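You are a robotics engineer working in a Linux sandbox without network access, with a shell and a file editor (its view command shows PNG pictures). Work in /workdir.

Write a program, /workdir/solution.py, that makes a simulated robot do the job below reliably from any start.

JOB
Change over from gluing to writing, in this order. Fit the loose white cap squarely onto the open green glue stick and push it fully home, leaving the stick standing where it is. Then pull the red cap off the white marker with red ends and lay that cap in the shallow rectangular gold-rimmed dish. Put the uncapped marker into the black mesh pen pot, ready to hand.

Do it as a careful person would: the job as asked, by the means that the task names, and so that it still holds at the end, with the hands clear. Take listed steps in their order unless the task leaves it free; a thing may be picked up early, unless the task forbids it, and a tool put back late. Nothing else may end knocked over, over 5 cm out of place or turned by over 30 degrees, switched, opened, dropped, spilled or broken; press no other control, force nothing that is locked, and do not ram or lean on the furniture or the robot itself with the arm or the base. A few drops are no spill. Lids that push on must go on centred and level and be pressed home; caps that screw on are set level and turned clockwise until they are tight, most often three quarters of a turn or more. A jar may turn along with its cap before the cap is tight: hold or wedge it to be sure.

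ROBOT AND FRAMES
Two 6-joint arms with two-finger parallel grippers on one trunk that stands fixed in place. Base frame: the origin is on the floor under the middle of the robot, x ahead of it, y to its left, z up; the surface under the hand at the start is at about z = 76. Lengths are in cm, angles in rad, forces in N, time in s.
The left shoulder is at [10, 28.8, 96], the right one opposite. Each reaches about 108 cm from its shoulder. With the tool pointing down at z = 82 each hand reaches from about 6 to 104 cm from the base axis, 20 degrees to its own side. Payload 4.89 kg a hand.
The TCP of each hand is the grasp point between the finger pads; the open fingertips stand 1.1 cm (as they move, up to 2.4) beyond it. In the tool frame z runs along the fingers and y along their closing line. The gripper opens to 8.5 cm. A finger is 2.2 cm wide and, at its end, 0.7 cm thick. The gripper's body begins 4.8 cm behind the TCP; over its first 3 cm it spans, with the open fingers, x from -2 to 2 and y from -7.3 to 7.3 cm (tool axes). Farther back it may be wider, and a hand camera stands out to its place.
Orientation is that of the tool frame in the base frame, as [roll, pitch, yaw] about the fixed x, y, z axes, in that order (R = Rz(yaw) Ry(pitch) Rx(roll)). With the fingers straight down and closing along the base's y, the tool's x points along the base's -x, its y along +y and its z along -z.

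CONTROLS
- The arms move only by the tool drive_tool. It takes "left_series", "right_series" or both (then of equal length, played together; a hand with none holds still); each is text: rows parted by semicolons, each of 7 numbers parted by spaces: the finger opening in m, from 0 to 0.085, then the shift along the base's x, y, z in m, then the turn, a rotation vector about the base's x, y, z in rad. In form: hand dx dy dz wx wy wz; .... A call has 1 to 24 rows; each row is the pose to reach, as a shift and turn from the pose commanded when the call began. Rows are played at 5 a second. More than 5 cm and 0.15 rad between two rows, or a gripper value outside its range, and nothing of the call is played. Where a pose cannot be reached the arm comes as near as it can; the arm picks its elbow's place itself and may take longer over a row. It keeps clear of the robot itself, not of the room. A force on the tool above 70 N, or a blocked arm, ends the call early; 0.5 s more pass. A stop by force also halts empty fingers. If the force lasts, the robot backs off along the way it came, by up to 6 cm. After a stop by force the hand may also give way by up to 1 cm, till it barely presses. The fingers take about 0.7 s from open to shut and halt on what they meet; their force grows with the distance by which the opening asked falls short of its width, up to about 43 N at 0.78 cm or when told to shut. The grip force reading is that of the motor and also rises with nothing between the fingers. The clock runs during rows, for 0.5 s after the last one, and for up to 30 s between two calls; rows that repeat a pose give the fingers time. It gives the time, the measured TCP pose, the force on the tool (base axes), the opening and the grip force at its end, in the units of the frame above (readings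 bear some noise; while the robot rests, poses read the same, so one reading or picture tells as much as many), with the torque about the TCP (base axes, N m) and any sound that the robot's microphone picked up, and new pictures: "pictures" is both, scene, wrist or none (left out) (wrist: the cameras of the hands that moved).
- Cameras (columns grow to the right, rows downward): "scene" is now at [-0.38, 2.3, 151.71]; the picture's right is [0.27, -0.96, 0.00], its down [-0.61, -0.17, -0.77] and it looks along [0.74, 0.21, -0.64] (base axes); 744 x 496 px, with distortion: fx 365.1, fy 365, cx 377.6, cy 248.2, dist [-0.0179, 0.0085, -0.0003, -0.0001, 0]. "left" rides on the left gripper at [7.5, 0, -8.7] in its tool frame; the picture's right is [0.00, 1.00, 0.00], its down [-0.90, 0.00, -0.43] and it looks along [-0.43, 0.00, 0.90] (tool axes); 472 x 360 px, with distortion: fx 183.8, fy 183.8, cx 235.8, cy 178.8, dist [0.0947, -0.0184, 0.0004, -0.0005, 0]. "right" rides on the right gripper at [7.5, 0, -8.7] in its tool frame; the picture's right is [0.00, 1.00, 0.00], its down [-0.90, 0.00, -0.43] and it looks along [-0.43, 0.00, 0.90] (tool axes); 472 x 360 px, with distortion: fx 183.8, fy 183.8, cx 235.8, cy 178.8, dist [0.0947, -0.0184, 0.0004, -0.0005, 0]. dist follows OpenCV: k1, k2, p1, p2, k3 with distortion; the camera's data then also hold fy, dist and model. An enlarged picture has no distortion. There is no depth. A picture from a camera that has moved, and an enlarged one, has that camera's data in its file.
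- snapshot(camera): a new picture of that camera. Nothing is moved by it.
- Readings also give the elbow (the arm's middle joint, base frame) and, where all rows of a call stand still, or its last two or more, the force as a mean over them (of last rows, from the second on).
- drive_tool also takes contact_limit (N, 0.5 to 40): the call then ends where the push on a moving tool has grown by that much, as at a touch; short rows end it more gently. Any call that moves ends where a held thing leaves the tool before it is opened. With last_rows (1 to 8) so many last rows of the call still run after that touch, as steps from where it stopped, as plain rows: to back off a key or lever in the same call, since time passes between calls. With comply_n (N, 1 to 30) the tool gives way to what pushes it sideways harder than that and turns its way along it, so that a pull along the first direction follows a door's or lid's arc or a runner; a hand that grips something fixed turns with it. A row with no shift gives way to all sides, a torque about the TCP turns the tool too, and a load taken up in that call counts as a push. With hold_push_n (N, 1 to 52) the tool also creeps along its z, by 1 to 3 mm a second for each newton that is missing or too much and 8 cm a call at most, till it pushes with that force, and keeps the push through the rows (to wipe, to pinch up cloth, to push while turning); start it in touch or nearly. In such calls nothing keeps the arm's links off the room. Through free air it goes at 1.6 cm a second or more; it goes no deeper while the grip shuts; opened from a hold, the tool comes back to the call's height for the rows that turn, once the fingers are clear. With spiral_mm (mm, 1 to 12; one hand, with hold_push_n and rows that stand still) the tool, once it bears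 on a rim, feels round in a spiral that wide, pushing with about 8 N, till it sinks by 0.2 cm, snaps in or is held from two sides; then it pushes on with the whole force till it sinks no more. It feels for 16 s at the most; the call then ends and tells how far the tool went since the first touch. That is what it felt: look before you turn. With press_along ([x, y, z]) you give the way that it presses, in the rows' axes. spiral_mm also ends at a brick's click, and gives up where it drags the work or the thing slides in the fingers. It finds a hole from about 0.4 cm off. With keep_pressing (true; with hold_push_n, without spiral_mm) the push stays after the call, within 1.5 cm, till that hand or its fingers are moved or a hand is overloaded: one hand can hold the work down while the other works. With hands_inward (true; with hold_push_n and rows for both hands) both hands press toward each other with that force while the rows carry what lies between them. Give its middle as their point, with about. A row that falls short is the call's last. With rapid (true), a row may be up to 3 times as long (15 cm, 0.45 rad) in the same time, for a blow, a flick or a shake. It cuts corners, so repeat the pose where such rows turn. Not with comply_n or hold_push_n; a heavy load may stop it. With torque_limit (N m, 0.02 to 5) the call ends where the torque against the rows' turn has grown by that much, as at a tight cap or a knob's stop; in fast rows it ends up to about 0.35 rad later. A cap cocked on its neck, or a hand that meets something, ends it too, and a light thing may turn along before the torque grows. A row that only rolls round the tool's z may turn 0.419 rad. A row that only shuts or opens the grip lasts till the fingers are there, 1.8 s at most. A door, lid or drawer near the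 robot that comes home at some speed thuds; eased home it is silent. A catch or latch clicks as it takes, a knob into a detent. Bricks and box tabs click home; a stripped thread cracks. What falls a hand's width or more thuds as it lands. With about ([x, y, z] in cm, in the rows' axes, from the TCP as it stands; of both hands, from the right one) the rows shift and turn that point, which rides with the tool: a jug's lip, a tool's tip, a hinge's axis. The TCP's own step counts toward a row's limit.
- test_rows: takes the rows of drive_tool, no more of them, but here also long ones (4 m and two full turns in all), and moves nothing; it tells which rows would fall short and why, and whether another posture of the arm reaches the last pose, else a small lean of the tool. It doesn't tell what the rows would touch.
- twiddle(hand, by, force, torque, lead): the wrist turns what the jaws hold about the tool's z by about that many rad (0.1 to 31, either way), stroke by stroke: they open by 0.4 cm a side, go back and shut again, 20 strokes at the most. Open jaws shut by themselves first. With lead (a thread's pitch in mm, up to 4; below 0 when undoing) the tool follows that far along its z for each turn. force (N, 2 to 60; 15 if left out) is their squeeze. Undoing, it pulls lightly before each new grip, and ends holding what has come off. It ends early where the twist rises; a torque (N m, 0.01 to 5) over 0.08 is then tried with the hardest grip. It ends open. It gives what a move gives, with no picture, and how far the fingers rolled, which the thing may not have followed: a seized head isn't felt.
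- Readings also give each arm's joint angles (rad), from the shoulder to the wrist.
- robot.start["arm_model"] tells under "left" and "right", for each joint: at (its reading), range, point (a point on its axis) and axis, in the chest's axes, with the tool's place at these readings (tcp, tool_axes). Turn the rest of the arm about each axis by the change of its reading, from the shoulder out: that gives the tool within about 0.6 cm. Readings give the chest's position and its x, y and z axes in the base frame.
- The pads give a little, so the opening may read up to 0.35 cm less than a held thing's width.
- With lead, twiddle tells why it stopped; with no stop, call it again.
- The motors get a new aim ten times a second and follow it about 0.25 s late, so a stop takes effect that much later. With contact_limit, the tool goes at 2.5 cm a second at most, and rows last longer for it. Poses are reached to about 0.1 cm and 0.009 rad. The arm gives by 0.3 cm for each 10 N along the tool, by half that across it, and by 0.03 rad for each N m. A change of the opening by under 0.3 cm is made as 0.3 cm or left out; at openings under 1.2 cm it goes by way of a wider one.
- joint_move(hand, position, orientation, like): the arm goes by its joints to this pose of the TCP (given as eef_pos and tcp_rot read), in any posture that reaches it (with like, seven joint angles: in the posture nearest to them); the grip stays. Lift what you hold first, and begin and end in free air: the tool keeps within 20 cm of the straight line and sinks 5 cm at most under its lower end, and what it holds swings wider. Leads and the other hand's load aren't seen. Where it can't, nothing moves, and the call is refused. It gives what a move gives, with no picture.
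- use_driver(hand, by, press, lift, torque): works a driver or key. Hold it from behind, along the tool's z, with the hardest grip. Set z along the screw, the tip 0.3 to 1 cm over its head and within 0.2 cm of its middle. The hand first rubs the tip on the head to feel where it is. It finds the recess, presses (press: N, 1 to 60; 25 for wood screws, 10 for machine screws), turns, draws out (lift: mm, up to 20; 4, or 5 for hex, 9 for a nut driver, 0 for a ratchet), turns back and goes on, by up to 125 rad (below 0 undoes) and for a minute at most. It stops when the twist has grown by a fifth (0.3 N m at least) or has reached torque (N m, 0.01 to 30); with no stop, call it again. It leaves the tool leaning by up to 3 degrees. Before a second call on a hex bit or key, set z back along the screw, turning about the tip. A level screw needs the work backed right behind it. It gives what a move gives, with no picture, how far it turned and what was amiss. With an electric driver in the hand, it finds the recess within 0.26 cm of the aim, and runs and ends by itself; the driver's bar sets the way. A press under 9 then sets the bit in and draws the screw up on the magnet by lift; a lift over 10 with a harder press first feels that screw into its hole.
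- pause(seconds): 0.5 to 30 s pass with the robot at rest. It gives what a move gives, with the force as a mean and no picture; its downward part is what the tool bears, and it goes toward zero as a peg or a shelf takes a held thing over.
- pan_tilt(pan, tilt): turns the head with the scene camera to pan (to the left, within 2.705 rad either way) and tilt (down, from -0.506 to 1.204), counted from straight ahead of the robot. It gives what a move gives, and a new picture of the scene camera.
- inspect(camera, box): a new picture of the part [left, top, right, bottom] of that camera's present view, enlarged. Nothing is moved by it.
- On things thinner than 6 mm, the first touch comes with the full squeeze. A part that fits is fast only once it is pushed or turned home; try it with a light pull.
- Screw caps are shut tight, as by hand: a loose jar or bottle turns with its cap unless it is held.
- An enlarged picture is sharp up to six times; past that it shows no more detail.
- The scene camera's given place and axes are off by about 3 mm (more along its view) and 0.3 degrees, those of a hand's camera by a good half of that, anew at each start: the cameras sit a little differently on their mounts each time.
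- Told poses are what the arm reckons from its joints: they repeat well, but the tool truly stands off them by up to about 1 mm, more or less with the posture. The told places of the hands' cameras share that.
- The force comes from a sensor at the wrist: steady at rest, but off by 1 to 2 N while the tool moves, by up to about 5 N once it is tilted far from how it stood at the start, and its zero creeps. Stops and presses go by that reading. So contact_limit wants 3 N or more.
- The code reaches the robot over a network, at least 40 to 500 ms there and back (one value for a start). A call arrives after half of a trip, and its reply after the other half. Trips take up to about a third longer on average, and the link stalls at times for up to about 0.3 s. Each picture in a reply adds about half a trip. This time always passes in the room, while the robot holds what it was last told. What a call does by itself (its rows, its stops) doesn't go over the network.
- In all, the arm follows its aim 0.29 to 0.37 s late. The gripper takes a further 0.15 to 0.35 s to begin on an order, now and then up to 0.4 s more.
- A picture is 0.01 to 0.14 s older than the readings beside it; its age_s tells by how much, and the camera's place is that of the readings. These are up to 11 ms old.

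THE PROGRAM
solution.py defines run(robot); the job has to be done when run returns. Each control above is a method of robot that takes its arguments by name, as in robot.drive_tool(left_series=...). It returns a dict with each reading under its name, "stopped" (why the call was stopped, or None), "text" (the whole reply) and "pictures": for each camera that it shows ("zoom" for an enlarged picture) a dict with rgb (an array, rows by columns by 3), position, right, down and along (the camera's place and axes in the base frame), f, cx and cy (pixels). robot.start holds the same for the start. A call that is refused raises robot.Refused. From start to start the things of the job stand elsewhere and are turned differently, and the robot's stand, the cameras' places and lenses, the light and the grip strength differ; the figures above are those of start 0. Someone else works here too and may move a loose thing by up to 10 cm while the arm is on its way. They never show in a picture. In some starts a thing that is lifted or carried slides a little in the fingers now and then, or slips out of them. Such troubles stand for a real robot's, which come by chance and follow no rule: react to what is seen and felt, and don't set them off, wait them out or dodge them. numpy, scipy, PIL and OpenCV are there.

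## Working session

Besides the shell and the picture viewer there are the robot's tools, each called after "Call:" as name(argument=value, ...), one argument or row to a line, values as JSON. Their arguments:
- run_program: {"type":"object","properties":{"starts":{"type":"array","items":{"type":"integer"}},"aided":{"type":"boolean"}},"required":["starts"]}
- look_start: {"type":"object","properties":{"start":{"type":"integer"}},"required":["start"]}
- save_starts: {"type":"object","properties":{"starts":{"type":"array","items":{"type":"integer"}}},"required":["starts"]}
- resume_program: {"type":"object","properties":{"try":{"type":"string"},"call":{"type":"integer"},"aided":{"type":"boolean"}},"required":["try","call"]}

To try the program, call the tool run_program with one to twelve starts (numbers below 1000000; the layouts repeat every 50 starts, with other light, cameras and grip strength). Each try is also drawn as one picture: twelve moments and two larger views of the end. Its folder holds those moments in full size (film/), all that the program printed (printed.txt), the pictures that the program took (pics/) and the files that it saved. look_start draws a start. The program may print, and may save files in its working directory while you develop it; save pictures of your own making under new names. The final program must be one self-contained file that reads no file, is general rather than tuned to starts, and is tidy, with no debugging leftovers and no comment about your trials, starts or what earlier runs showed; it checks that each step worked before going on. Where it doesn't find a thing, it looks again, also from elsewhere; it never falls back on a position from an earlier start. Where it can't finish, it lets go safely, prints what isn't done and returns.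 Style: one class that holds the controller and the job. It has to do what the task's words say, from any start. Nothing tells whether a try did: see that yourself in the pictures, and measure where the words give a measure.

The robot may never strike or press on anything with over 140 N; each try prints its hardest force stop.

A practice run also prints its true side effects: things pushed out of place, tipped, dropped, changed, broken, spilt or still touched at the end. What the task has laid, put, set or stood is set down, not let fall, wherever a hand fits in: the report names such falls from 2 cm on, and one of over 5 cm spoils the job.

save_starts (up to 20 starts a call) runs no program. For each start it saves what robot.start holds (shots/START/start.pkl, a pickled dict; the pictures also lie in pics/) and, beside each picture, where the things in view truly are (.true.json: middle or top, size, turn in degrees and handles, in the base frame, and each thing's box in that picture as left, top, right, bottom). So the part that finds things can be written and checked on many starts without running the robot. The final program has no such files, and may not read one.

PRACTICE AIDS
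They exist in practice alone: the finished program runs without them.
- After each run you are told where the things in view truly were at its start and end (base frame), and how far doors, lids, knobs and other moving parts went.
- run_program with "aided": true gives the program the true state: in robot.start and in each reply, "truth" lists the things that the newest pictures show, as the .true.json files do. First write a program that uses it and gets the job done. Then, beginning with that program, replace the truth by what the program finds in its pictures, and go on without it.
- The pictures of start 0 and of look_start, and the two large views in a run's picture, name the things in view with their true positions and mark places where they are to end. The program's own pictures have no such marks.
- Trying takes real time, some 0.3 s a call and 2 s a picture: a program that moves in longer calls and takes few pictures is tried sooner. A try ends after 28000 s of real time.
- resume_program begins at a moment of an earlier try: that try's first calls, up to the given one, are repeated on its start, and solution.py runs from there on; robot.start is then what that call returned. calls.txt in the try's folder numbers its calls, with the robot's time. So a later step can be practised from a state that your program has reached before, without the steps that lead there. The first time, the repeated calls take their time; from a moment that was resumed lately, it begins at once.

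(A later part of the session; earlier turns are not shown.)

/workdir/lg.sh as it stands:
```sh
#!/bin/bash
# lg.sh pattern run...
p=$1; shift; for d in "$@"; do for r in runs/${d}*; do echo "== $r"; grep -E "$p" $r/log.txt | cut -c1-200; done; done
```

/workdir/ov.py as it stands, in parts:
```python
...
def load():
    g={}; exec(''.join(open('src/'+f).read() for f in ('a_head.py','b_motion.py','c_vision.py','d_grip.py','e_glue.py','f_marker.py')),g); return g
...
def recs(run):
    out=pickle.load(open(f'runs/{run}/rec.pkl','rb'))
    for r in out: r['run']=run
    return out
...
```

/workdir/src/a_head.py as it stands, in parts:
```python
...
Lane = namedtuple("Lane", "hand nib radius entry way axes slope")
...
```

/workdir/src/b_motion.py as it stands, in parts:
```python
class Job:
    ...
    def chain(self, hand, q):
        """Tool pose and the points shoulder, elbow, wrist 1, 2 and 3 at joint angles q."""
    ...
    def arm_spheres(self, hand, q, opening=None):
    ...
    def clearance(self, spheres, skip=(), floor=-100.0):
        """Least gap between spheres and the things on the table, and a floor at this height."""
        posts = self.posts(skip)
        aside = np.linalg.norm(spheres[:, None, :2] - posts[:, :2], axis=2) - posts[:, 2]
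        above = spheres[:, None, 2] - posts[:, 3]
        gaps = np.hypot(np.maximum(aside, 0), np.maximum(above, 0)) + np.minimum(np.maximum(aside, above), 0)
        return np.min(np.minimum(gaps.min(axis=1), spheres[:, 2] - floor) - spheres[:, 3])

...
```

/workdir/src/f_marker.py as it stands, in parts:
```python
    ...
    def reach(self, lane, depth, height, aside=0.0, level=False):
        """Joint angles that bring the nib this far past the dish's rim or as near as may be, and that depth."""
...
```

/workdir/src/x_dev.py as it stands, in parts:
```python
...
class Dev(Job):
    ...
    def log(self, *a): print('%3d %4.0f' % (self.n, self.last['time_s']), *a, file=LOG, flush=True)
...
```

Call:
run_program(
  starts=[111,226,376,361],
  aided=true,
)

```text
start 111: the program ran to its end; ended at 552 s after 260 calls; force stops 0; side effects: none; picture: runs/062_start111/film.png
truly, at the start (base frame, cm): glue stick middle [74.7, 22.6, 80.1], turned 98.0 degrees; red marker middle [70.1, 9.1, 76.8], turned 0.0 degrees; gold-rimmed dish middle [130.4, -4.9, 77.1], turned -88.0 degrees; pen pot middle [82.4, -26.3, 80.9], turned 125.0 degrees; glue stick cap middle [72.0, 27.0, 77.3], turned -90.0 degrees; red marker cap middle [70.2, 14.4, 76.8], turned 0.0 degrees
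truly, at the end (base frame, cm): glue stick middle [74.8, 22.6, 80.1], turned 97.0 degrees; red marker middle [80.9, -26.1, 82.2], turned -168.0 degrees; gold-rimmed dish middle [130.4, -4.9, 77.1], turned -88.0 degrees; pen pot middle [82.4, -26.3, 80.9], turned 125.0 degrees
truly, parts that move: swing-out ruler turns from 0 (shut) to 90 (open) degrees: 0 at the start, 0 to 0 on the way, 0 at the end; trimmer rail turns from 0 (shut) to 100 (open) degrees: -0 at the start, -0 to -0 on the way, -0 at the end; width stop slides from 0 (shut) to 90 (open) mm: 0 at the start, 0 to 0 on the way, 0 at the end; blue ink pad lid turns from 0 (shut) to 150 (open) degrees: -0 at the start, -0 to -0 on the way, -0 at the end
Done.

start 226: the program ran to its end; ended at 636 s after 337 calls; force stops 0; side effects: none; picture: runs/062_start226/film.png
truly, at the start (base frame, cm): glue stick middle [66.0, 9.7, 80.1], turned -79.0 degrees; red marker middle [70.1, 9.1, 76.8], turned 0.0 degrees; gold-rimmed dish middle [130.2, 1.9, 77.1], turned 91.0 degrees; pen pot middle [58.8, -25.2, 80.9], turned 169.0 degrees; glue stick cap middle [72.0, 27.0, 77.3], turned -90.0 degrees; red marker cap middle [70.2, 14.4, 76.8], turned 0.0 degrees
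truly, at the end (base frame, cm): glue stick middle [66.1, 9.6, 80.1], turned -79.0 degrees; red marker middle [58.6, -25.3, 81.5], turned -53.0 degrees; gold-rimmed dish middle [130.2, 1.9, 77.1], turned 91.0 degrees; pen pot middle [58.8, -25.2, 80.9], turned 169.0 degrees
truly, parts that move: swing-out ruler turns from 0 (shut) to 90 (open) degrees: 0 at the start, 0 to 0 on the way, 0 at the end; trimmer rail turns from 0 (shut) to 100 (open) degrees: -0 at the start, -0 to -0 on the way, -0 at the end; tape runner cover turns from 0 (shut) to 105 (open) degrees: -0 at the start, -0 to -0 on the way, -0 at the end; width stop slides from 0 (shut) to 90 (open) mm: 0 at the start, 0 to 0 on the way, 0 at the end; blue ink pad lid turns from 0 (shut) to 150 (open) degrees: -0 at the start, -0 to -0 on the way, -0 at the end
Trouble: stopped in row 12 (left hand): the arm was blocked (forearm on something outside); the commanded pose is now the measured one
Done.

start 376: the program ran to its end; ended at 509 s after 248 calls; force stops 0; side effects: none; picture: runs/062_start376/film.png
truly, at the start (base frame, cm): glue stick middle [66.0, 9.7, 80.1], turned -79.0 degrees; red marker middle [70.1, 9.1, 76.8], turned 0.0 degrees; gold-rimmed dish middle [130.2, 1.9, 77.1], turned 91.0 degrees; pen pot middle [58.8, -25.2, 80.9], turned 169.0 degrees
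truly, at the end (base frame, cm): glue stick middle [66.1, 9.7, 80.1], turned -80.0 degrees; red marker middle [59.0, -25.5, 81.5], turned -124.0 degrees; gold-rimmed dish middle [130.2, 1.9, 77.1], turned 91.0 degrees; pen pot middle [58.8, -25.2, 80.9], turned 169.0 degrees
truly, parts that move: swing-out ruler turns from 0 (shut) to 90 (open) degrees: 0 at the start, 0 to 0 on the way, 0 at the end; trimmer rail turns from 0 (shut) to 100 (open) degrees: -0 at the start, -0 to -0 on the way, -0 at the end; width stop slides from 0 (shut) to 90 (open) mm: 0 at the start, 0 to 0 on the way, 0 at the end; blue ink pad lid turns from 0 (shut) to 150 (open) degrees: -0 at the start, -0 to -0 on the way, -0 at the end
Done.

start 361: the program ran to its end; ended at 573 s after 283 calls; force stops 0; side effects: none; picture: runs/062_start361/film.png
truly, at the start (base frame, cm): glue stick middle [74.7, 22.6, 80.1], turned 98.0 degrees; red marker middle [70.1, 9.1, 76.8], turned 0.0 degrees; gold-rimmed dish middle [130.4, -4.9, 77.1], turned -88.0 degrees; pen pot middle [82.4, -26.3, 80.9], turned 125.0 degrees; glue stick cap middle [72.0, 27.0, 77.3], turned -90.0 degrees; red marker cap middle [70.2, 14.4, 76.8], turned 0.0 degrees
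truly, at the end (base frame, cm): glue stick middle [74.8, 22.6, 80.1], turned 97.0 degrees; red marker middle [81.7, -26.4, 82.1], turned 175.0 degrees; gold-rimmed dish middle [130.4, -4.9, 77.1], turned -88.0 degrees; pen pot middle [83.3, -26.1, 80.9], turned 124.0 degrees
truly, parts that move: swing-out ruler turns from 0 (shut) to 90 (open) degrees: 0 at the start, 0 to 0 on the way, 0 at the end; trimmer rail turns from 0 (shut) to 100 (open) degrees: -0 at the start, -0 to -0 on the way, -0 at the end; blue ink pad lid turns from 0 (shut) to 150 (open) degrees: -0 at the start, -0 to -0 on the way, -0 at the end; width stop slides from 0 (shut) to 90 (open) mm: 0 at the start, 0 to 0 on the way, 0 at the end
Done.
```

```bash
cd /workdir; ./lg.sh "thread|nose|TROUBLE|lane|hold \(|stripped|pushed|lip|inset|glide|blocked|pot floor|hover" 062 | cut -c1-150
```

```text
== runs/062_start111
 23   43 pushed -0.04 [-1.6, 0.0, 23.0] [74.8, 22.6, 84.0] [74.8, 22.6, 80.1]
 42   82 hold (-inf, 'right', 1.8, 0.55)
 42   82 hold (np.float64(2.3473286732051033), 'right', 0.6, 0.45)
 86  168 thread cap [ 0.09  0.05 -0.2 ] tilt 97 pencil [ 0.14  0.08 -0.06] tilt 101 [0.0, 1.2, 0.8]
 88  171 thread cap [ 3.69  1.55 -0.1 ] tilt 96 pencil [0.06 0.06 0.03] tilt 101 [0.5, 1.4, 0.4]
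 90  174 nose 0.60
159  335 thread cap [-0.14 -0.07  0.  ] tilt 90 pencil [ 0.07  0.11 -0.12] tilt 30 [-0.4, 0.8, 0.7]
161  339 thread cap [-0.74 -0.37  0.1 ] tilt 90 pencil [ 0.06  0.16 -0.11] tilt 30 [-0.1, 0.8, 1.0]
163  342 nose 1.50
163  342 hover 92
166  352 nose 1.60
167  352 lane 14.999999999999998 2.62109375 [124.89 -10.64  78.  ] [ 7.91  0.   17.23]
172  365 stripped nib (-1.4 1.9 81.01) cap None mk 90 
174  367 nose 0.70
180  372 lip [125.86 -10.83  77.45] 0.9860782490570594
180  372 inset 2.46 [127.68 -10.33  77.37]
249  532 pot floor -0.53 [-0.21 -0.27 -0.94]
== runs/062_start226
 24   44 pushed -0.02 [-2.5, 1.1, 23.1] [66.1, 9.6, 84.0] [66.1, 9.6, 80.1]
 43   81 hold (-inf, 'right', 1.8, 0.55)
 43   81 hold (np.float64(3.140189342719376), 'left', 0.6, 0.35)
 86  158 thread cap [-0.15  0.05 -0.1 ] tilt 94 pencil [-0.13  0.09  0.06] tilt 106 [-1.1, 0.8, 0.5]
 88  161 thread cap [ 2.85 -2.45 -0.1 ] tilt 94 pencil [-0.08  0.17  0.06] tilt 106 [-0.5, 0.0, 0.4]
 90  164 nose 1.40
 94  170 thread cap [-0.65  0.45  0.  ] tilt 90 pencil [-0.08  0.1  -0.  ] tilt 106 [-0.6, 0.6, 1.3]
 96  174 thread cap [-0.65  0.45  0.  ] tilt 90 pencil [-0.11  0.17  0.1 ] tilt 106 [-0.1, 0.0, 0.8]
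 98  177 nose 0.20
150  282 thread cap [ 0.07 -0.09  0.  ] tilt 90 pencil [-0.16  0.09  0.11] tilt 25 [-1.2, 0.2, 1.1]
152  285 thread cap [-1.63  1.11  0.1 ] tilt 90 pencil [-0.19  0.07 -0.02] tilt 24 [-1.1, -0.5, 0.7]
154  288 nose 0.70
164  301 thread cap [ 0.08 -0.04  0.  ] tilt 90 pencil [-0.08  0.07  0.33] tilt 35 [-1.2, 0.0, 0.1]
166  304 thread cap [-2.12  1.56  0.  ] tilt 90 pencil [-0.18  0.05  0.18] tilt 34 [-0.3, 0.1, 0.5]
168  308 nose 0.70
178  319 thread cap [ 0.05 -0.16  0.  ] tilt 90 pencil [-0.1   0.16  0.06] tilt 24 [-0.9, -0.1, 1.2]
180  323 thread cap [-1.95  1.64  0.  ] tilt 90 pencil [-0.13  0.12 -0.02] tilt 24 [-0.9, -0.1, 0.4]
181  326     stopped in row 12 (left hand): the arm was blocked (forearm on something outside); the com
181  326 TROUBLE stopped in row 12 (left hand): the arm was blocked (forearm on something outside); the commanded pose is now the measured one
224  409 thread cap [ 0.02 -0.09  0.  ] tilt 90 pencil [-0.12 -0.02 -0.02] tilt 23 [-0.8, 0.4, 0.8]
226  412 thread cap [-0.38  0.31  0.1 ] tilt 90 pencil [-0.09  0.02  0.  ] tilt 23 [0.0, 0.3, 0.1]
228  415 nose 1.80
228  415 hover 88
231  422 nose 1.40
232  422 lane 11.0 2.9140625 [124.82   7.43  78.  ] [ 6.38  0.   17.93]
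236  433 stripped nib (-1.2 2.0 81.07) cap None mk 90 
238  435 nose 0.90
244  440 lip [125.31   7.51  77.82] 0.606636575464135
247  455 pushed nib (2.0 2.8 78.25) cap None mk 90 
254  465 lip [125.27   7.35  77.35] 0.6118644524430339
254  465 inset 2.40 [127.07   6.89  77.68]
326  617 pot floor -0.16 [-0.29 -0.25 -0.92]
== runs/062_start361
 23   41 pushed -0.02 [-1.7, 0.3, 22.3] [74.8, 22.6, 84.0] [74.8, 22.6, 80.1]
 42   78 hold (-inf, 'right', 1.8, 0.55)
 42   78 hold (np.float64(2.4938130482051033), 'right', 0.6, 0.45)
 85  160 thread cap [-0.11 -0.15 -0.1 ] tilt 95 pencil [ 0.18  0.13 -0.06] tilt 101 [0.0, -1.2, 0.7]
 87  164 thread cap [-0.01 -0.05  0.  ] tilt 90 pencil [0.19 0.14 0.02] tilt 101 [0.1, -1.0, -0.7]
 89  166 nose 0.70
144  286 thread cap [-0.09 -0.22  0.  ] tilt 90 pencil [-0.09 -0.02 -0.  ] tilt 8 [0.3, -1.0, -0.2]
146  290 thread cap [-0.29 -0.22  0.  ] tilt 90 pencil [-0.04 -0.03  0.08] tilt 8 [0.0, -1.0, 0.4]
148  293 nose 1.80
148  293 hover 92
150  298 nose 1.80
151  298 lane 14.999999999999998 2.53564453125 [125.03 -10.82  78.  ] [ 7.88  0.   17.26]
155  310 stripped nib (-1.2 1.5 80.98) cap None mk 90 
157  312 nose 0.70
163  316 lip [125.17 -11.3   78.51] 0.1916075247150566
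166  328 pushed nib (2.0 2.2 78.34) cap (2.6 2.4 78.00) 111 -136.0 mk 90 
173  337 lip [124.89 -11.64  78.75] -0.10438472797939125
176  349 pushed nib (2.0 2.0 78.42) cap (2.5 2.3 78.10) 112 -122.0 mk 90 
183  358 lip [125.49 -11.64  78.38] 0.4604274398754331
186  370 pushed nib (2.0 1.8 78.48) cap (2.5 2.1 78.10) 112 -126.0 mk 90 
193  380 lip [125.   -11.92  78.76] -0.08276737382748967
196  392 pushed nib (2.1 1.7 78.02) cap None mk 90 
203  402 lip [127.14 -11.37  77.03] 1.6308996574844077
203  402 inset 2.14 [128.89 -10.8   77.45]
272  554 pot floor -0.37 [-0.21 -0.26 -0.94]
== runs/062_start376
 24   46 pushed -0.25 [-2.1, -0.5, 22.6] [66.1, 9.7, 84.0] [66.1, 9.7, 80.1]
 43   84 hold (-inf, 'right', 1.8, 0.55)
 43   84 hold (np.float64(3.1994395102393196), 'left', 0.6, 0.35)
 91  174 thread cap [-0.35  0.55  0.  ] tilt 90 pencil [0.11 0.04 0.04] tilt 106 [-0.6, -1.3, 0.4]
 93  178 thread cap [-0.35  0.55  0.  ] tilt 90 pencil [ 0.13  0.06 -0.  ] tilt 106 [0.0, -1.5, 0.6]
 95  182 nose 0.20
147  293 thread cap [-0.18 -0.06  0.  ] tilt 90 pencil [-0.05  0.1   0.02] tilt 11 [-0.7, -1.8, 0.6]
149  296 thread cap [-0.38  0.24  0.  ] tilt 90 pencil [-0.03  0.08  0.01] tilt 12 [-0.5, -1.1, 0.6]
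151  300 nose 1.80
151  300 hover 88
153  305 nose 1.70
154  305 lane 11.0 3.158203125 [124.55   7.43  78.  ] [ 6.28  0.   17.93]
159  319 stripped nib (-1.6 2.0 80.85) cap None mk 90 
161  321 nose 0.70
167  326 lip [124.98   7.16  76.88] 0.5389283854505997
167  326 inset 2.32 [126.77   6.8   77.35]
237  489 pot floor -0.45 [-0.4  -0.31 -0.86]
```

```bash
cd /workdir && awk '$1>=82 && $1<=160' runs/062_start111/log.txt | grep -vE "measure (capped|pot|stick|dish)" | cut -c1-150; awk '$1>=174 && $1<=200' runs/062_start226/log.txt | grep -vE "measure (pot|stick|dish)"| cut -c1-190;  awk '$1>=262' runs/062_start361/log.txt | cut -c1-190
```

```text
 83  162 hold right bare marker moved 0.00 q 1.00 (0.10 -0.10) [0.35 0.   1.77] ang 26.0 err [0.05 0.11 0.03] tilt 90
 86  168 thread cap [ 0.09  0.05 -0.2 ] tilt 97 pencil [ 0.14  0.08 -0.06] tilt 101 [0.0, 1.2, 0.8]
 88  171 thread cap [ 3.69  1.55 -0.1 ] tilt 96 pencil [0.06 0.06 0.03] tilt 101 [0.5, 1.4, 0.4]
 90  174 nose 0.60
104  199 measure bare marker scene q 0.84 s 131 z [0.49 0.87 0.  ]  [0.25 0.5  0.  ] tilt 90
105  199 measure pencil scene q 0.75 s 152 z [ 1.   -0.03  0.  ]  notruth
106  199 measure cap scene q 0.65 s 121 z [0.85 0.53 0.  ]  notruth
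108  207 measure cap right q 0.73 s 115 z [0.83 0.56 0.  ]  [-0.02 -0.03  0.  ] tilt 90
111  217 take right cap w 1.84 F 43.7 [-0.12 -0.03  0.  ] tilt 91
117  232     stopped in row 10 (right hand): the force on the tool changed by as much as was asked; the
123  250 measure pencil right q 0.88 s 119 z [ 1.   -0.04  0.  ]  [-0.13  0.14 -0.02] tilt 0
126  260 take right pencil w 0.72 F 43.5 [-0.13  0.01 -0.02] tilt 5
130  272     stopped in row 10 (right hand): the force on the tool changed by as much as was asked; the
137  291 measure pencil left q 0.89 s 124 z [ 1. -0.  0.]  [ 0.08  0.26 -0.02] tilt 18
140  301 take left pencil w 0.68 F 42.6 [ 0.08 -0.04 -0.02] tilt 25
142  304 hold left pencil moved 0.00 q 0.97 (0.05 0.15) [-8.52 -0.    2.04] ang 89.9 err [ 0.06 -0.03 -0.05] tilt 25
142  304 meeting [56. -6. 93.] [ 0.7   0.72 -0.  ]
144  307 hold left pencil moved 0.00 q 1.00 (0.00 0.15) [-8.52 -0.    2.04] ang 89.9 err [ 0.07  0.08 -0.05] tilt 25
148  318 take right pencil w 0.72 F 42.9 [ 0.02  0.15 -0.06] tilt 26
149  318 hold right pencil moved 0.00 q 1.00 (0.15 -0.10) [0.36 0.   1.78] ang 26.1 err [ 0.02  0.15 -0.06] tilt 26
155  330 hold right pencil moved 0.00 q 1.00 (-0.10 0.15) [0.36 0.   1.78] ang 26.1 err [-0.02  0.12 -0.1 ] tilt 29
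157  332 measure cap right q 0.75 s 121 z [0.86 0.51 0.  ]  [-0.14 -0.07  0.  ] tilt 90
159  335 thread cap [-0.14 -0.07  0.  ] tilt 90 pencil [ 0.07  0.11 -0.12] tilt 30 [-0.4, 0.8, 0.7]
174  314 hold left pencil moved 0.85 q 1.00 (0.00 0.85) [ 0.51 -0.    1.82] ang 16.5 err [-0.1   0.04 -0.02] tilt 24
176  317 measure cap left q 0.78 s 128 z [ 0.76 -0.65  0.  ]  [ 0.05 -0.16  0.  ] tilt 90
178  319 thread cap [ 0.05 -0.16  0.  ] tilt 90 pencil [-0.1   0.16  0.06] tilt 24 [-0.9, -0.1, 1.2]
180  323 thread cap [-1.95  1.64  0.  ] tilt 90 pencil [-0.13  0.12 -0.02] tilt 24 [-0.9, -0.1, 0.4]
181  326     stopped in row 12 (left hand): the arm was blocked (forearm on something outside); the com
181  326 TROUBLE stopped in row 12 (left hand): the arm was blocked (forearm on something outside); the commanded pose is now the measured one
185  334 slope -2.6407508910228104 22.362087787981057
194  356 measure capped stick scene q 0.93 s 83 z [0. 0. 1.]  [ 0.37 -0.25  0.05] tilt 0
197  356 measure bare marker scene q 0.91 s 138 z [ 0.52 -0.86  0.  ]  [ 0.53 -0.42  0.  ] tilt 90
198  356 measure pencil scene q 0.63 s 115 z [ 0.52 -0.86  0.  ]  notruth
199  356 measure cap scene q 0.81 s 127 z [ 0.79 -0.61  0.  ]  notruth
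262  528 hold right bare marker moved 0.00 q 1.00 (0.10 -0.15) [ 0.03 -0.    1.01] ang 22.7 err [ 0.08  0.14 -0.03] tilt 90
268  543 hold right bare marker moved 0.00 q 1.00 (0.10 -0.20) [ 0.03 -0.    1.01] ang 22.7 err [ 0.03 -0.04 -0.07] tilt 171
269  543 measure pot right q 0.66 s 79 z [0. 0. 1.]  [-0.08 -0.06  0.  ] tilt 0
272  554     stopped in row 14 (right hand): the force on the tool changed by as much as was asked; the
272  554 pot floor -0.37 [-0.21 -0.26 -0.94]
273  554 measure pot right q 0.36 s 72 z [0. 0. 1.]  [-0.22 -0.13  0.  ] tilt 0
278  564 measure pot right q 0.51 s 84 z [0. 0. 1.]  [-0.01  0.04  0.  ] tilt 0
279  564 in pot 0.0262
283  573 cpu 45
```

```bash
cd /workdir && python3 ov.py 3 520 062_start111:86,88,90 062_start226:150,152,166,180,86,88
```

```text
(no output)
```

View /workdir/v/m.png

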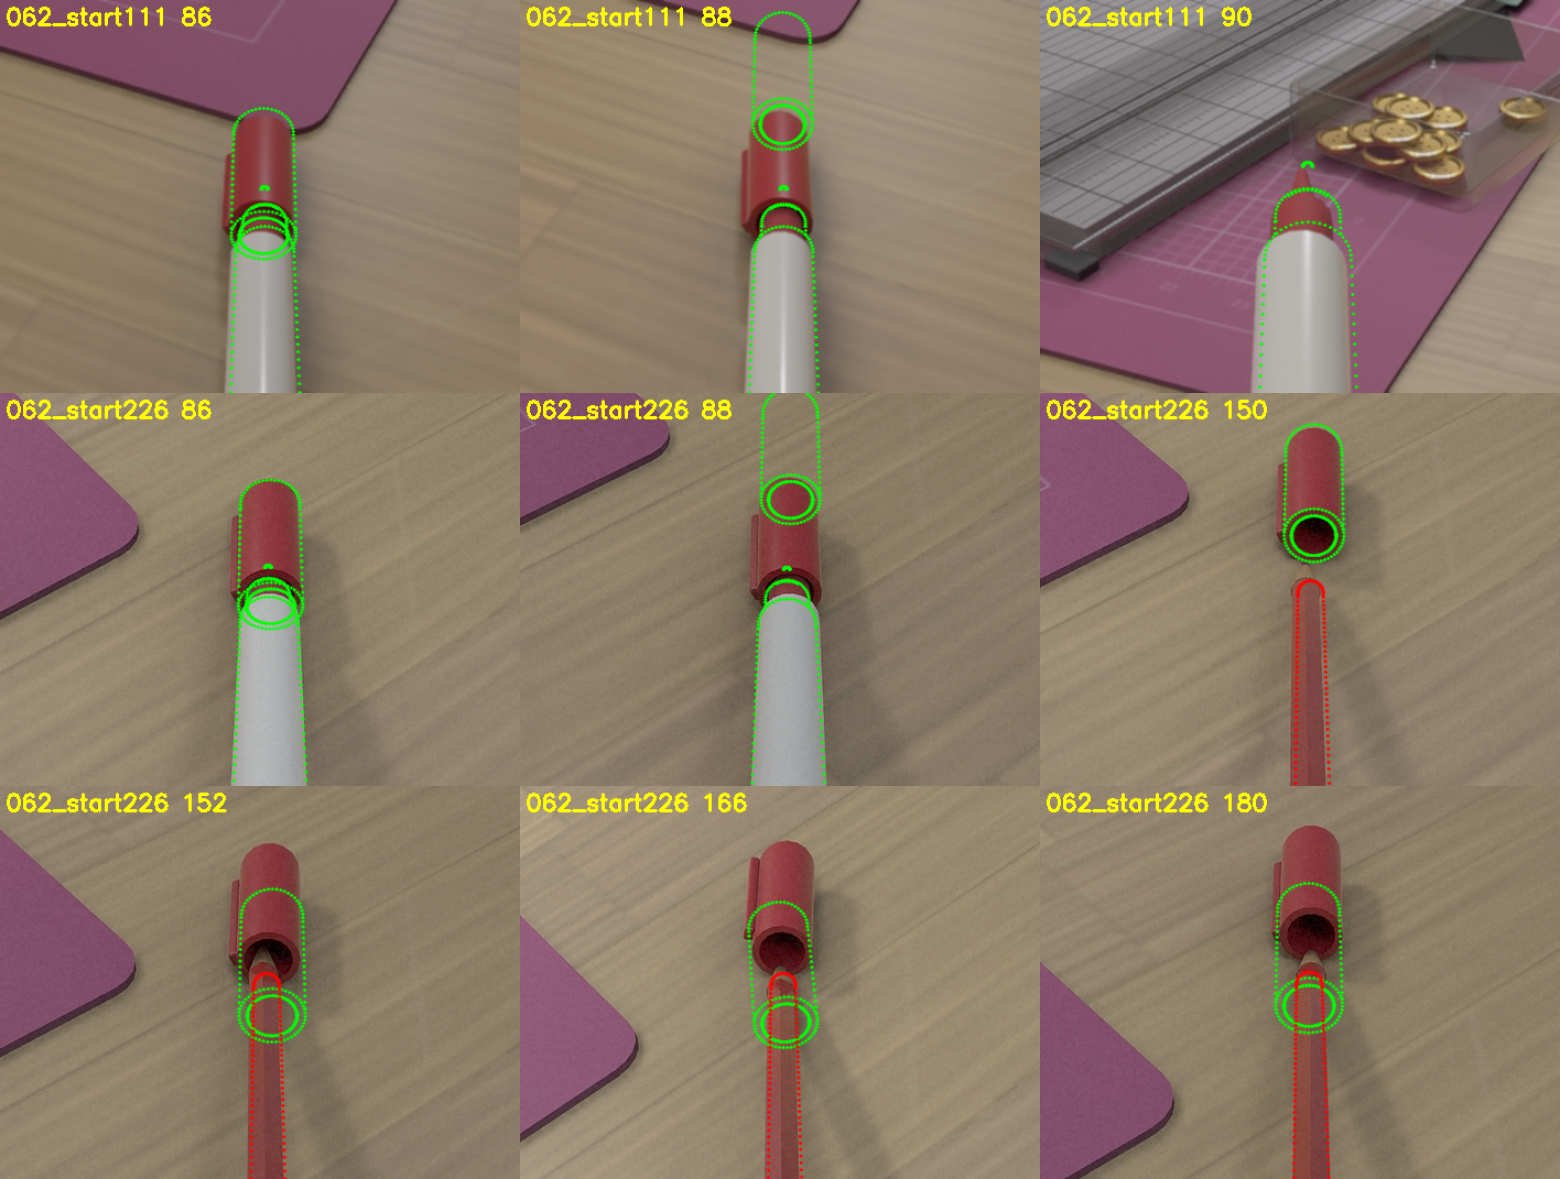

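```bash
cd /workdir && cat > t62.py <<'E'
from ov import *
import glob,os
for d in sorted(glob.glob('runs/06*')+glob.glob('runs/056*')+glob.glob('runs/054*')):
    run=os.path.basename(d); out=[]
    for r in recs(run):
        if r['tag']=='measure' and r['name']=='pot' and r['cam']!='scene' and 'pen pot' in r['T']:
            out.append((r['n'],r['T']['pen pot']['centre'][:2]))
    mv=[(b[0],np.round(np.subtract(b[1],a[1]),1)) for a,b in zip(out,out[1:]) if np.linalg.norm(np.subtract(b[1],a[1]))>0.25]
    pf=[l[:60].strip() for l in open(d+'/log.txt') if 'pot floor' in l]
    print(run,mv,pf)
E
python3 t62.py; python3 ov.py 3 520 062_start361:269,273,278
```

```text
054_start111 [] []
054_start176 [] ['376  712 pot floor -0.23 [-0.4  -0.31 -0.86]']
054_start50 [] ['101  194 pot floor -0.29 [ 0.45 -0.06 -0.89]']
054_start51 [] ['107  197 pot floor -0.30 [ 0.37 -0.63 -0.69]']
054_start53 [] ['94  205 pot floor -0.31 [-0.39 -0.23 -0.89]']
054_start54 [] ['98  214 pot floor -0.32 [ 0.54 -0.3  -0.79]']
054_start55 [] ['94  182 pot floor -0.44 [-0.41 -0.24 -0.88]']
054_start60 [] ['123  295 pot floor -0.18 [ 0.43 -0.24 -0.87]']
054_start77 [] ['97  225 pot floor -0.45 [ 0.46 -0.06 -0.89]']
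054_start83 [] ['141  329 pot floor -0.58 [-0.22  0.14 -0.97]']
054_start87 [] ['96  199 pot floor -0.49 [-0.17 -0.24 -0.96]']
054_start89 [] ['111  244 pot floor -0.22 [-0.03  0.29 -0.96]']
056_start111 [(280, array([-0.9, -1.3]))] ['312  659 pot floor -0.52 [-0.21 -0.27 -0.94]']
056_start133 [] ['119  242 pot floor -0.26 [-0.33  0.14 -0.93]']
056_start226 [] []
056_start62 [] ['114  238 pot floor -0.20 [-0.52  0.12 -0.84]']
056_start63 [] ['104  228 pot floor -0.21 [-0.36  0.12 -0.93]']
056_start69 [] []
056_start72 [] ['107  206 pot floor -0.43 [-0.03  0.29 -0.96]']
056_start83 [] ['142  324 pot floor -0.41 [-0.43  0.13 -0.89]']
061_start307 [] ['99  235 pot floor -0.17 [ 0.36 -0.28 -0.89]']
061_start327 [] []
061_start331 [] ['96  212 pot floor -0.39 [ 0.43  0.18 -0.88]']
061_start336 [] ['99  196 pot floor -0.30 [ 0.46 -0.06 -0.89]']
061_start356 [] ['98  188 pot floor -0.19 [-0.41 -0.24 -0.88]']
061_start372 [] []
061_start383 [] ['104  202 pot floor -0.36 [-0.45  0.13 -0.89]']
061_start69 [] ['143  288 pot floor -0.10 [ 0.64 -0.36 -0.68]']
062_start111 [] ['249  532 pot floor -0.53 [-0.21 -0.27 -0.94]']
062_start226 [] ['326  617 pot floor -0.16 [-0.29 -0.25 -0.92]']
062_start361 [(240, array([0.9, 0.2]))] ['272  554 pot floor -0.37 [-0.21 -0.26 -0.94]']
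062_start376 [] ['237  489 pot floor -0.45 [-0.4  -0.31 -0.86]']
062_start361 269 pot [-0.08 -0.06  0.  ]
062_start361 273 pot [-0.22 -0.13  0.  ]
062_start361 278 pot [-0.01  0.04  0.  ]
```

View /workdir/v/m.png

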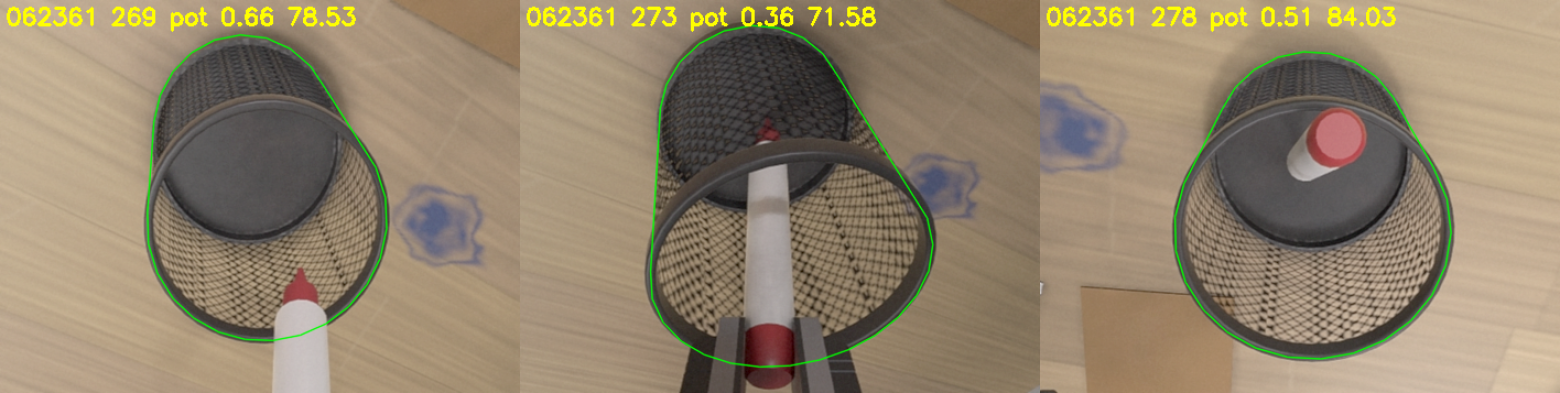

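```bash
cd /workdir && cat > t63.py <<'E'
from ov import *
import sys
for run in sys.argv[1:]:
    last=None; ln=0
    for r in recs(run):
        t=r['T'].get('pen pot')
        if t:
            c=np.array(t['centre'][:2])
            if last is not None and np.linalg.norm(c-last)>0.15: print(run,ln,r['n'],r['tag'],r.get('name'),c-last)
            last=c; ln=r['n']
E
python3 t63.py 062_start361 056_start111 062_start111;  awk '$1>=203 && $1<=240' runs/062_start361/log.txt | cut -c1-170
```

```text
062_start361 174 179 measure dish [0.9 0.2]
056_start111 193 197 nose None [-0.5 -0.2]
056_start111 204 209 measure dish [0.2 0. ]
056_start111 214 219 measure dish [-0.1 -0.3]
056_start111 224 229 measure dish [ 0.3 -0.3]
056_start111 234 239 measure dish [-0.8 -0.5]
203  402 cap q 0.82 s 242 [ 0.95  0.31 -0.03] notruth
203  402 lip [127.14 -11.37  77.03] 1.6308996574844077
203  402 inset 2.14 [128.89 -10.8   77.45]
214  431 measure capped stick scene q 0.86 s 103 z [0. 0. 1.]  [ 0.31 -0.29  0.05] tilt 0
215  431 measure pot scene q 0.42 s 83 z [0. 0. 1.]  [-0.1  -0.17  0.  ] tilt 0
216  431 measure bare marker scene q 0.85 s 130 z [0.5  0.87 0.  ]  [ 0.24 -0.09  0.  ] tilt 90
217  431 measure pencil scene q 0.82 s 145 z [0.87 0.5  0.  ]  notruth
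220  440 measure pencil right q 0.87 s 132 z [0.86 0.51 0.  ]  [-0.13 -0.08 -0.02] tilt 0
223  449 take right pencil w 0.76 F 40.1 [-0.13 -0.08 -0.02] tilt 1
225  451 hold right pencil moved 0.00 q 1.00 (0.05 0.10) [-5.79 -0.   -0.55] ang 61.3 err [-0.1  -0.05  0.03] tilt 1
230  471     stopped in row 10 (right hand): the force on the tool changed by as much as was asked; the
233  474 measure pencil right q 0.89 s 131 z [ 1.   -0.05  0.  ]  [-0.16 -0.01 -0.02] tilt 0
237  486 measure capped stick scene q 0.86 s 103 z [0. 0. 1.]  [ 0.31 -0.3   0.05] tilt 0
238  486 measure pot scene q 0.41 s 83 z [0. 0. 1.]  [-0.08 -0.17  0.  ] tilt 0
240  491 measure pot right q 0.63 s 84 z [0. 0. 1.]  [-0.02  0.03  0.  ] tilt 0
```

```bash
cd /workdir && cat > t64.py <<'E'
from ov import *
st=pickle.load(open('runs/062_start361/states.pkl','rb'))
j=Job.__new__(Job); j.__dict__.update(pickle.loads(st[175])); j.log=lambda *a:0
r=[r for r in recs('062_start361') if r['tag']=='pair'][0]; lane=Lane(*r['lane'])
print(j.things['pot'][0], j.fore_offset, j.offset, j.knuckle, j.tool, j.upper, j.fore)
for place in [(2.5,78.0,0),(-1,78.8,0),(-1.2,78.9,-0.8),(-1.5,82,0),(-1,83.5,-4.5),(-1,83.5,5.5),(2.2,78.2,-0.8),(2.5,84,0)]:
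    q,d=j.reach(lane,*place); S=j.arm_spheres('right',q,1.4); g=[j.clearance(s[None],[k for k in j.things if k!='pot']) for s in S]; i=int(np.argmin(g))
    print(place,'q',q,'d %.2f'%d,i,S[i],'gap %.2f'%g[i], j.chain('right',q)[2][1:].ravel())
E
python3 t64.py; sed -n '174,180p' runs/062_start361/calls.txt; ls runs/062_start361/film
```

```text
[ 82.34 -26.46  76.  ] 0.698570346149138 13.398805376986584 10.003797657614625 24.199457295092493 42.49697401985149 39.20808589804408
(2.5, 78.0, 0) q [0.09 1.59 0.07 2.51 1.45 2.88] d 2.50 33 [ 86.43 -26.21  91.85   5.  ] gap 1.05 [ 48.25 -37.39  95.34  87.13 -33.8   91.85  85.97 -21.16  91.85  92.56 -20.55  99.35]
(-1, 78.8, 0) q [0.09 1.33 0.6  2.77 1.44 2.88] d -1.00 32 [ 83.22 -29.59  92.66   5.  ] gap 1.86 [ 47.02 -37.79 106.28  83.66 -34.65  92.66  82.57 -22.    92.66  89.17 -21.43 100.15]
(-1.2, 78.9, -0.8) q [0.08 1.32 0.62 2.78 1.44 2.87] d -1.20 32 [ 83.15 -30.36  92.76   5.  ] gap 1.96 [ 46.97 -38.19 106.65  83.53 -35.42  92.76  82.57 -22.76  92.76  89.18 -22.26 100.25]
(-1.5, 82, 0) q [0.08 1.26 0.65 2.76 1.44 2.88] d -1.50 29 [ 83.16 -34.77  95.86   6.  ] gap 4.96 [ 46.3  -37.89 108.86  83.16 -34.77  95.86  82.09 -22.12  95.86  88.69 -21.56 103.35]
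(-1, 83.5, -4.5) q [0.03 1.27 0.59 2.7  1.4  2.84] d -1.00 34 [ 83.74 -28.55  97.39   5.  ] gap 6.59 [ 46.53 -39.95 108.63  84.08 -38.7   97.39  83.65 -26.01  97.39  90.31 -25.79 104.85]
(-1, 83.5, 5.5) q [0.15 1.27 0.59 2.71 1.49 2.92] d -1.00 29 [ 83.16 -29.65  97.33   6.  ] gap 5.53 [ 46.03 -35.26 108.61  83.16 -29.65  97.33  81.26 -17.1   97.33  87.78 -16.11 104.85]
(2.2, 78.2, -0.8) q [0.08 1.53 0.19 2.56 1.44 2.88] d 2.20 33 [ 86.29 -27.01  92.06   5.  ] gap 1.26 [ 48.26 -37.8   97.77  86.91 -34.6   92.06  85.87 -21.94  92.06  92.47 -21.4   99.55]
(2.5, 84, 0) q [0.09 1.49 0.12 2.46 1.45 2.88] d 2.50 27 [ 83.23 -34.16  98.     6.  ] gap 6.77 [ 48.12 -37.41  99.35  87.13 -33.8   97.85  85.97 -21.16  97.85  92.56 -20.55 105.35]
174 340.6 s inspect
175 344.2 s drive_tool
176 349.0 s drive_tool
177 353.7 s drive_tool
178 355.6 s drive_tool
179 355.7 s inspect
180 356.0 s inspect
00_0s.png
01_11s.png
02_39s.png
03_75s.png
04_120s.png
05_166s.png
06_202s.png
07_282s.png
08_397s.png
09_486s.png
10_497s.png
11_573s.png
```

```bash
cd /workdir && ls shots | tr '\n' ' '; ls shots/0 shots/0/pics; grep -l choose_carrier t*.py; cat $(grep -l choose_carrier t*.py | tail -1)
```

```text
0 1 10 11 12 13 14 15 16 17 18 19 2 20 21 22 23 24 25 26 27 28 29 3 30 300 301 302 303 304 305 306 307 308 309 31 310 311 312 313 314 315 316 317 318 319 32 320 321 322 323 324 325 326 327 328 329 33 330 331 332 333 334 335 336 337 338 339 34 35 350 351 352 353 354 355 356 357 358 359 36 360 361 362 363 364 365 366 367 368 369 37 370 371 372 373 374 375 376 377 378 379 38 380 381 382 383 384 385 386 387 388 389 39 4 5 6 7 8 9 shots/0:
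pics
start.pkl

shots/0/pics:
000_left.json
000_left.png
000_left.true.json
000_right.json
000_right.png
000_right.true.json
000_scene.json
000_scene.png
000_scene.true.json
t43.py
from t39 import *
for s in (11,26,33,14,21,1,6,13,17,19,22,28,30,34,37):
    j,T=mk(s); d=T['gold-rimmed dish']; yaw=np.radians((d['yaw']+45)%90-45); far=np.array([130.4,*d['centre'][1:2],DISH_RIM])
    j.things={'dish':(far,turn(yaw*Z)),'pot':(at_height(T['pen pot']['centre'],76),np.eye(3)),'capped stick':(at_height(T['glue stick']['centre'],76),np.eye(3))}
    y=-19 if s in(11,26) else d['centre'][1]-19.7
    j.things['pencil']=np.array([99.4,y+0.3,76.37]),frame(heading(-0.035),Z)
    L=[]; j.log=lambda *a: L.append(a[1]); t=time.time()
    try:
        name,hand,grip=j.choose_carrier(); h,(p,R)=j.best_pose(j.giving_grips('pencil',hand,grip),3.4,['pencil'])
        print(s,far[:2],j.things['pot'][0][:2],'%.1fs'%(time.time()-t),name,L[-1],h,p,R[:,2],'clash',j.clash((p,R),compose(j.things['pencil'],grip)))
    except Trouble as e: print(s,e,L)
```

```bash
cd /workdir && python3 - <<'E'
import cv2,glob
ims=[cv2.imread(f) for f in ['runs/062_start361/film/08_397s.png']]
print(ims[0].shape)
im=ims[0]; cv2.imwrite('v/m.png',cv2.resize(im[60:330,330:744],None,fx=3,fy=3,interpolation=cv2.INTER_CUBIC))
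E
```

```text
(400, 640, 3)
```

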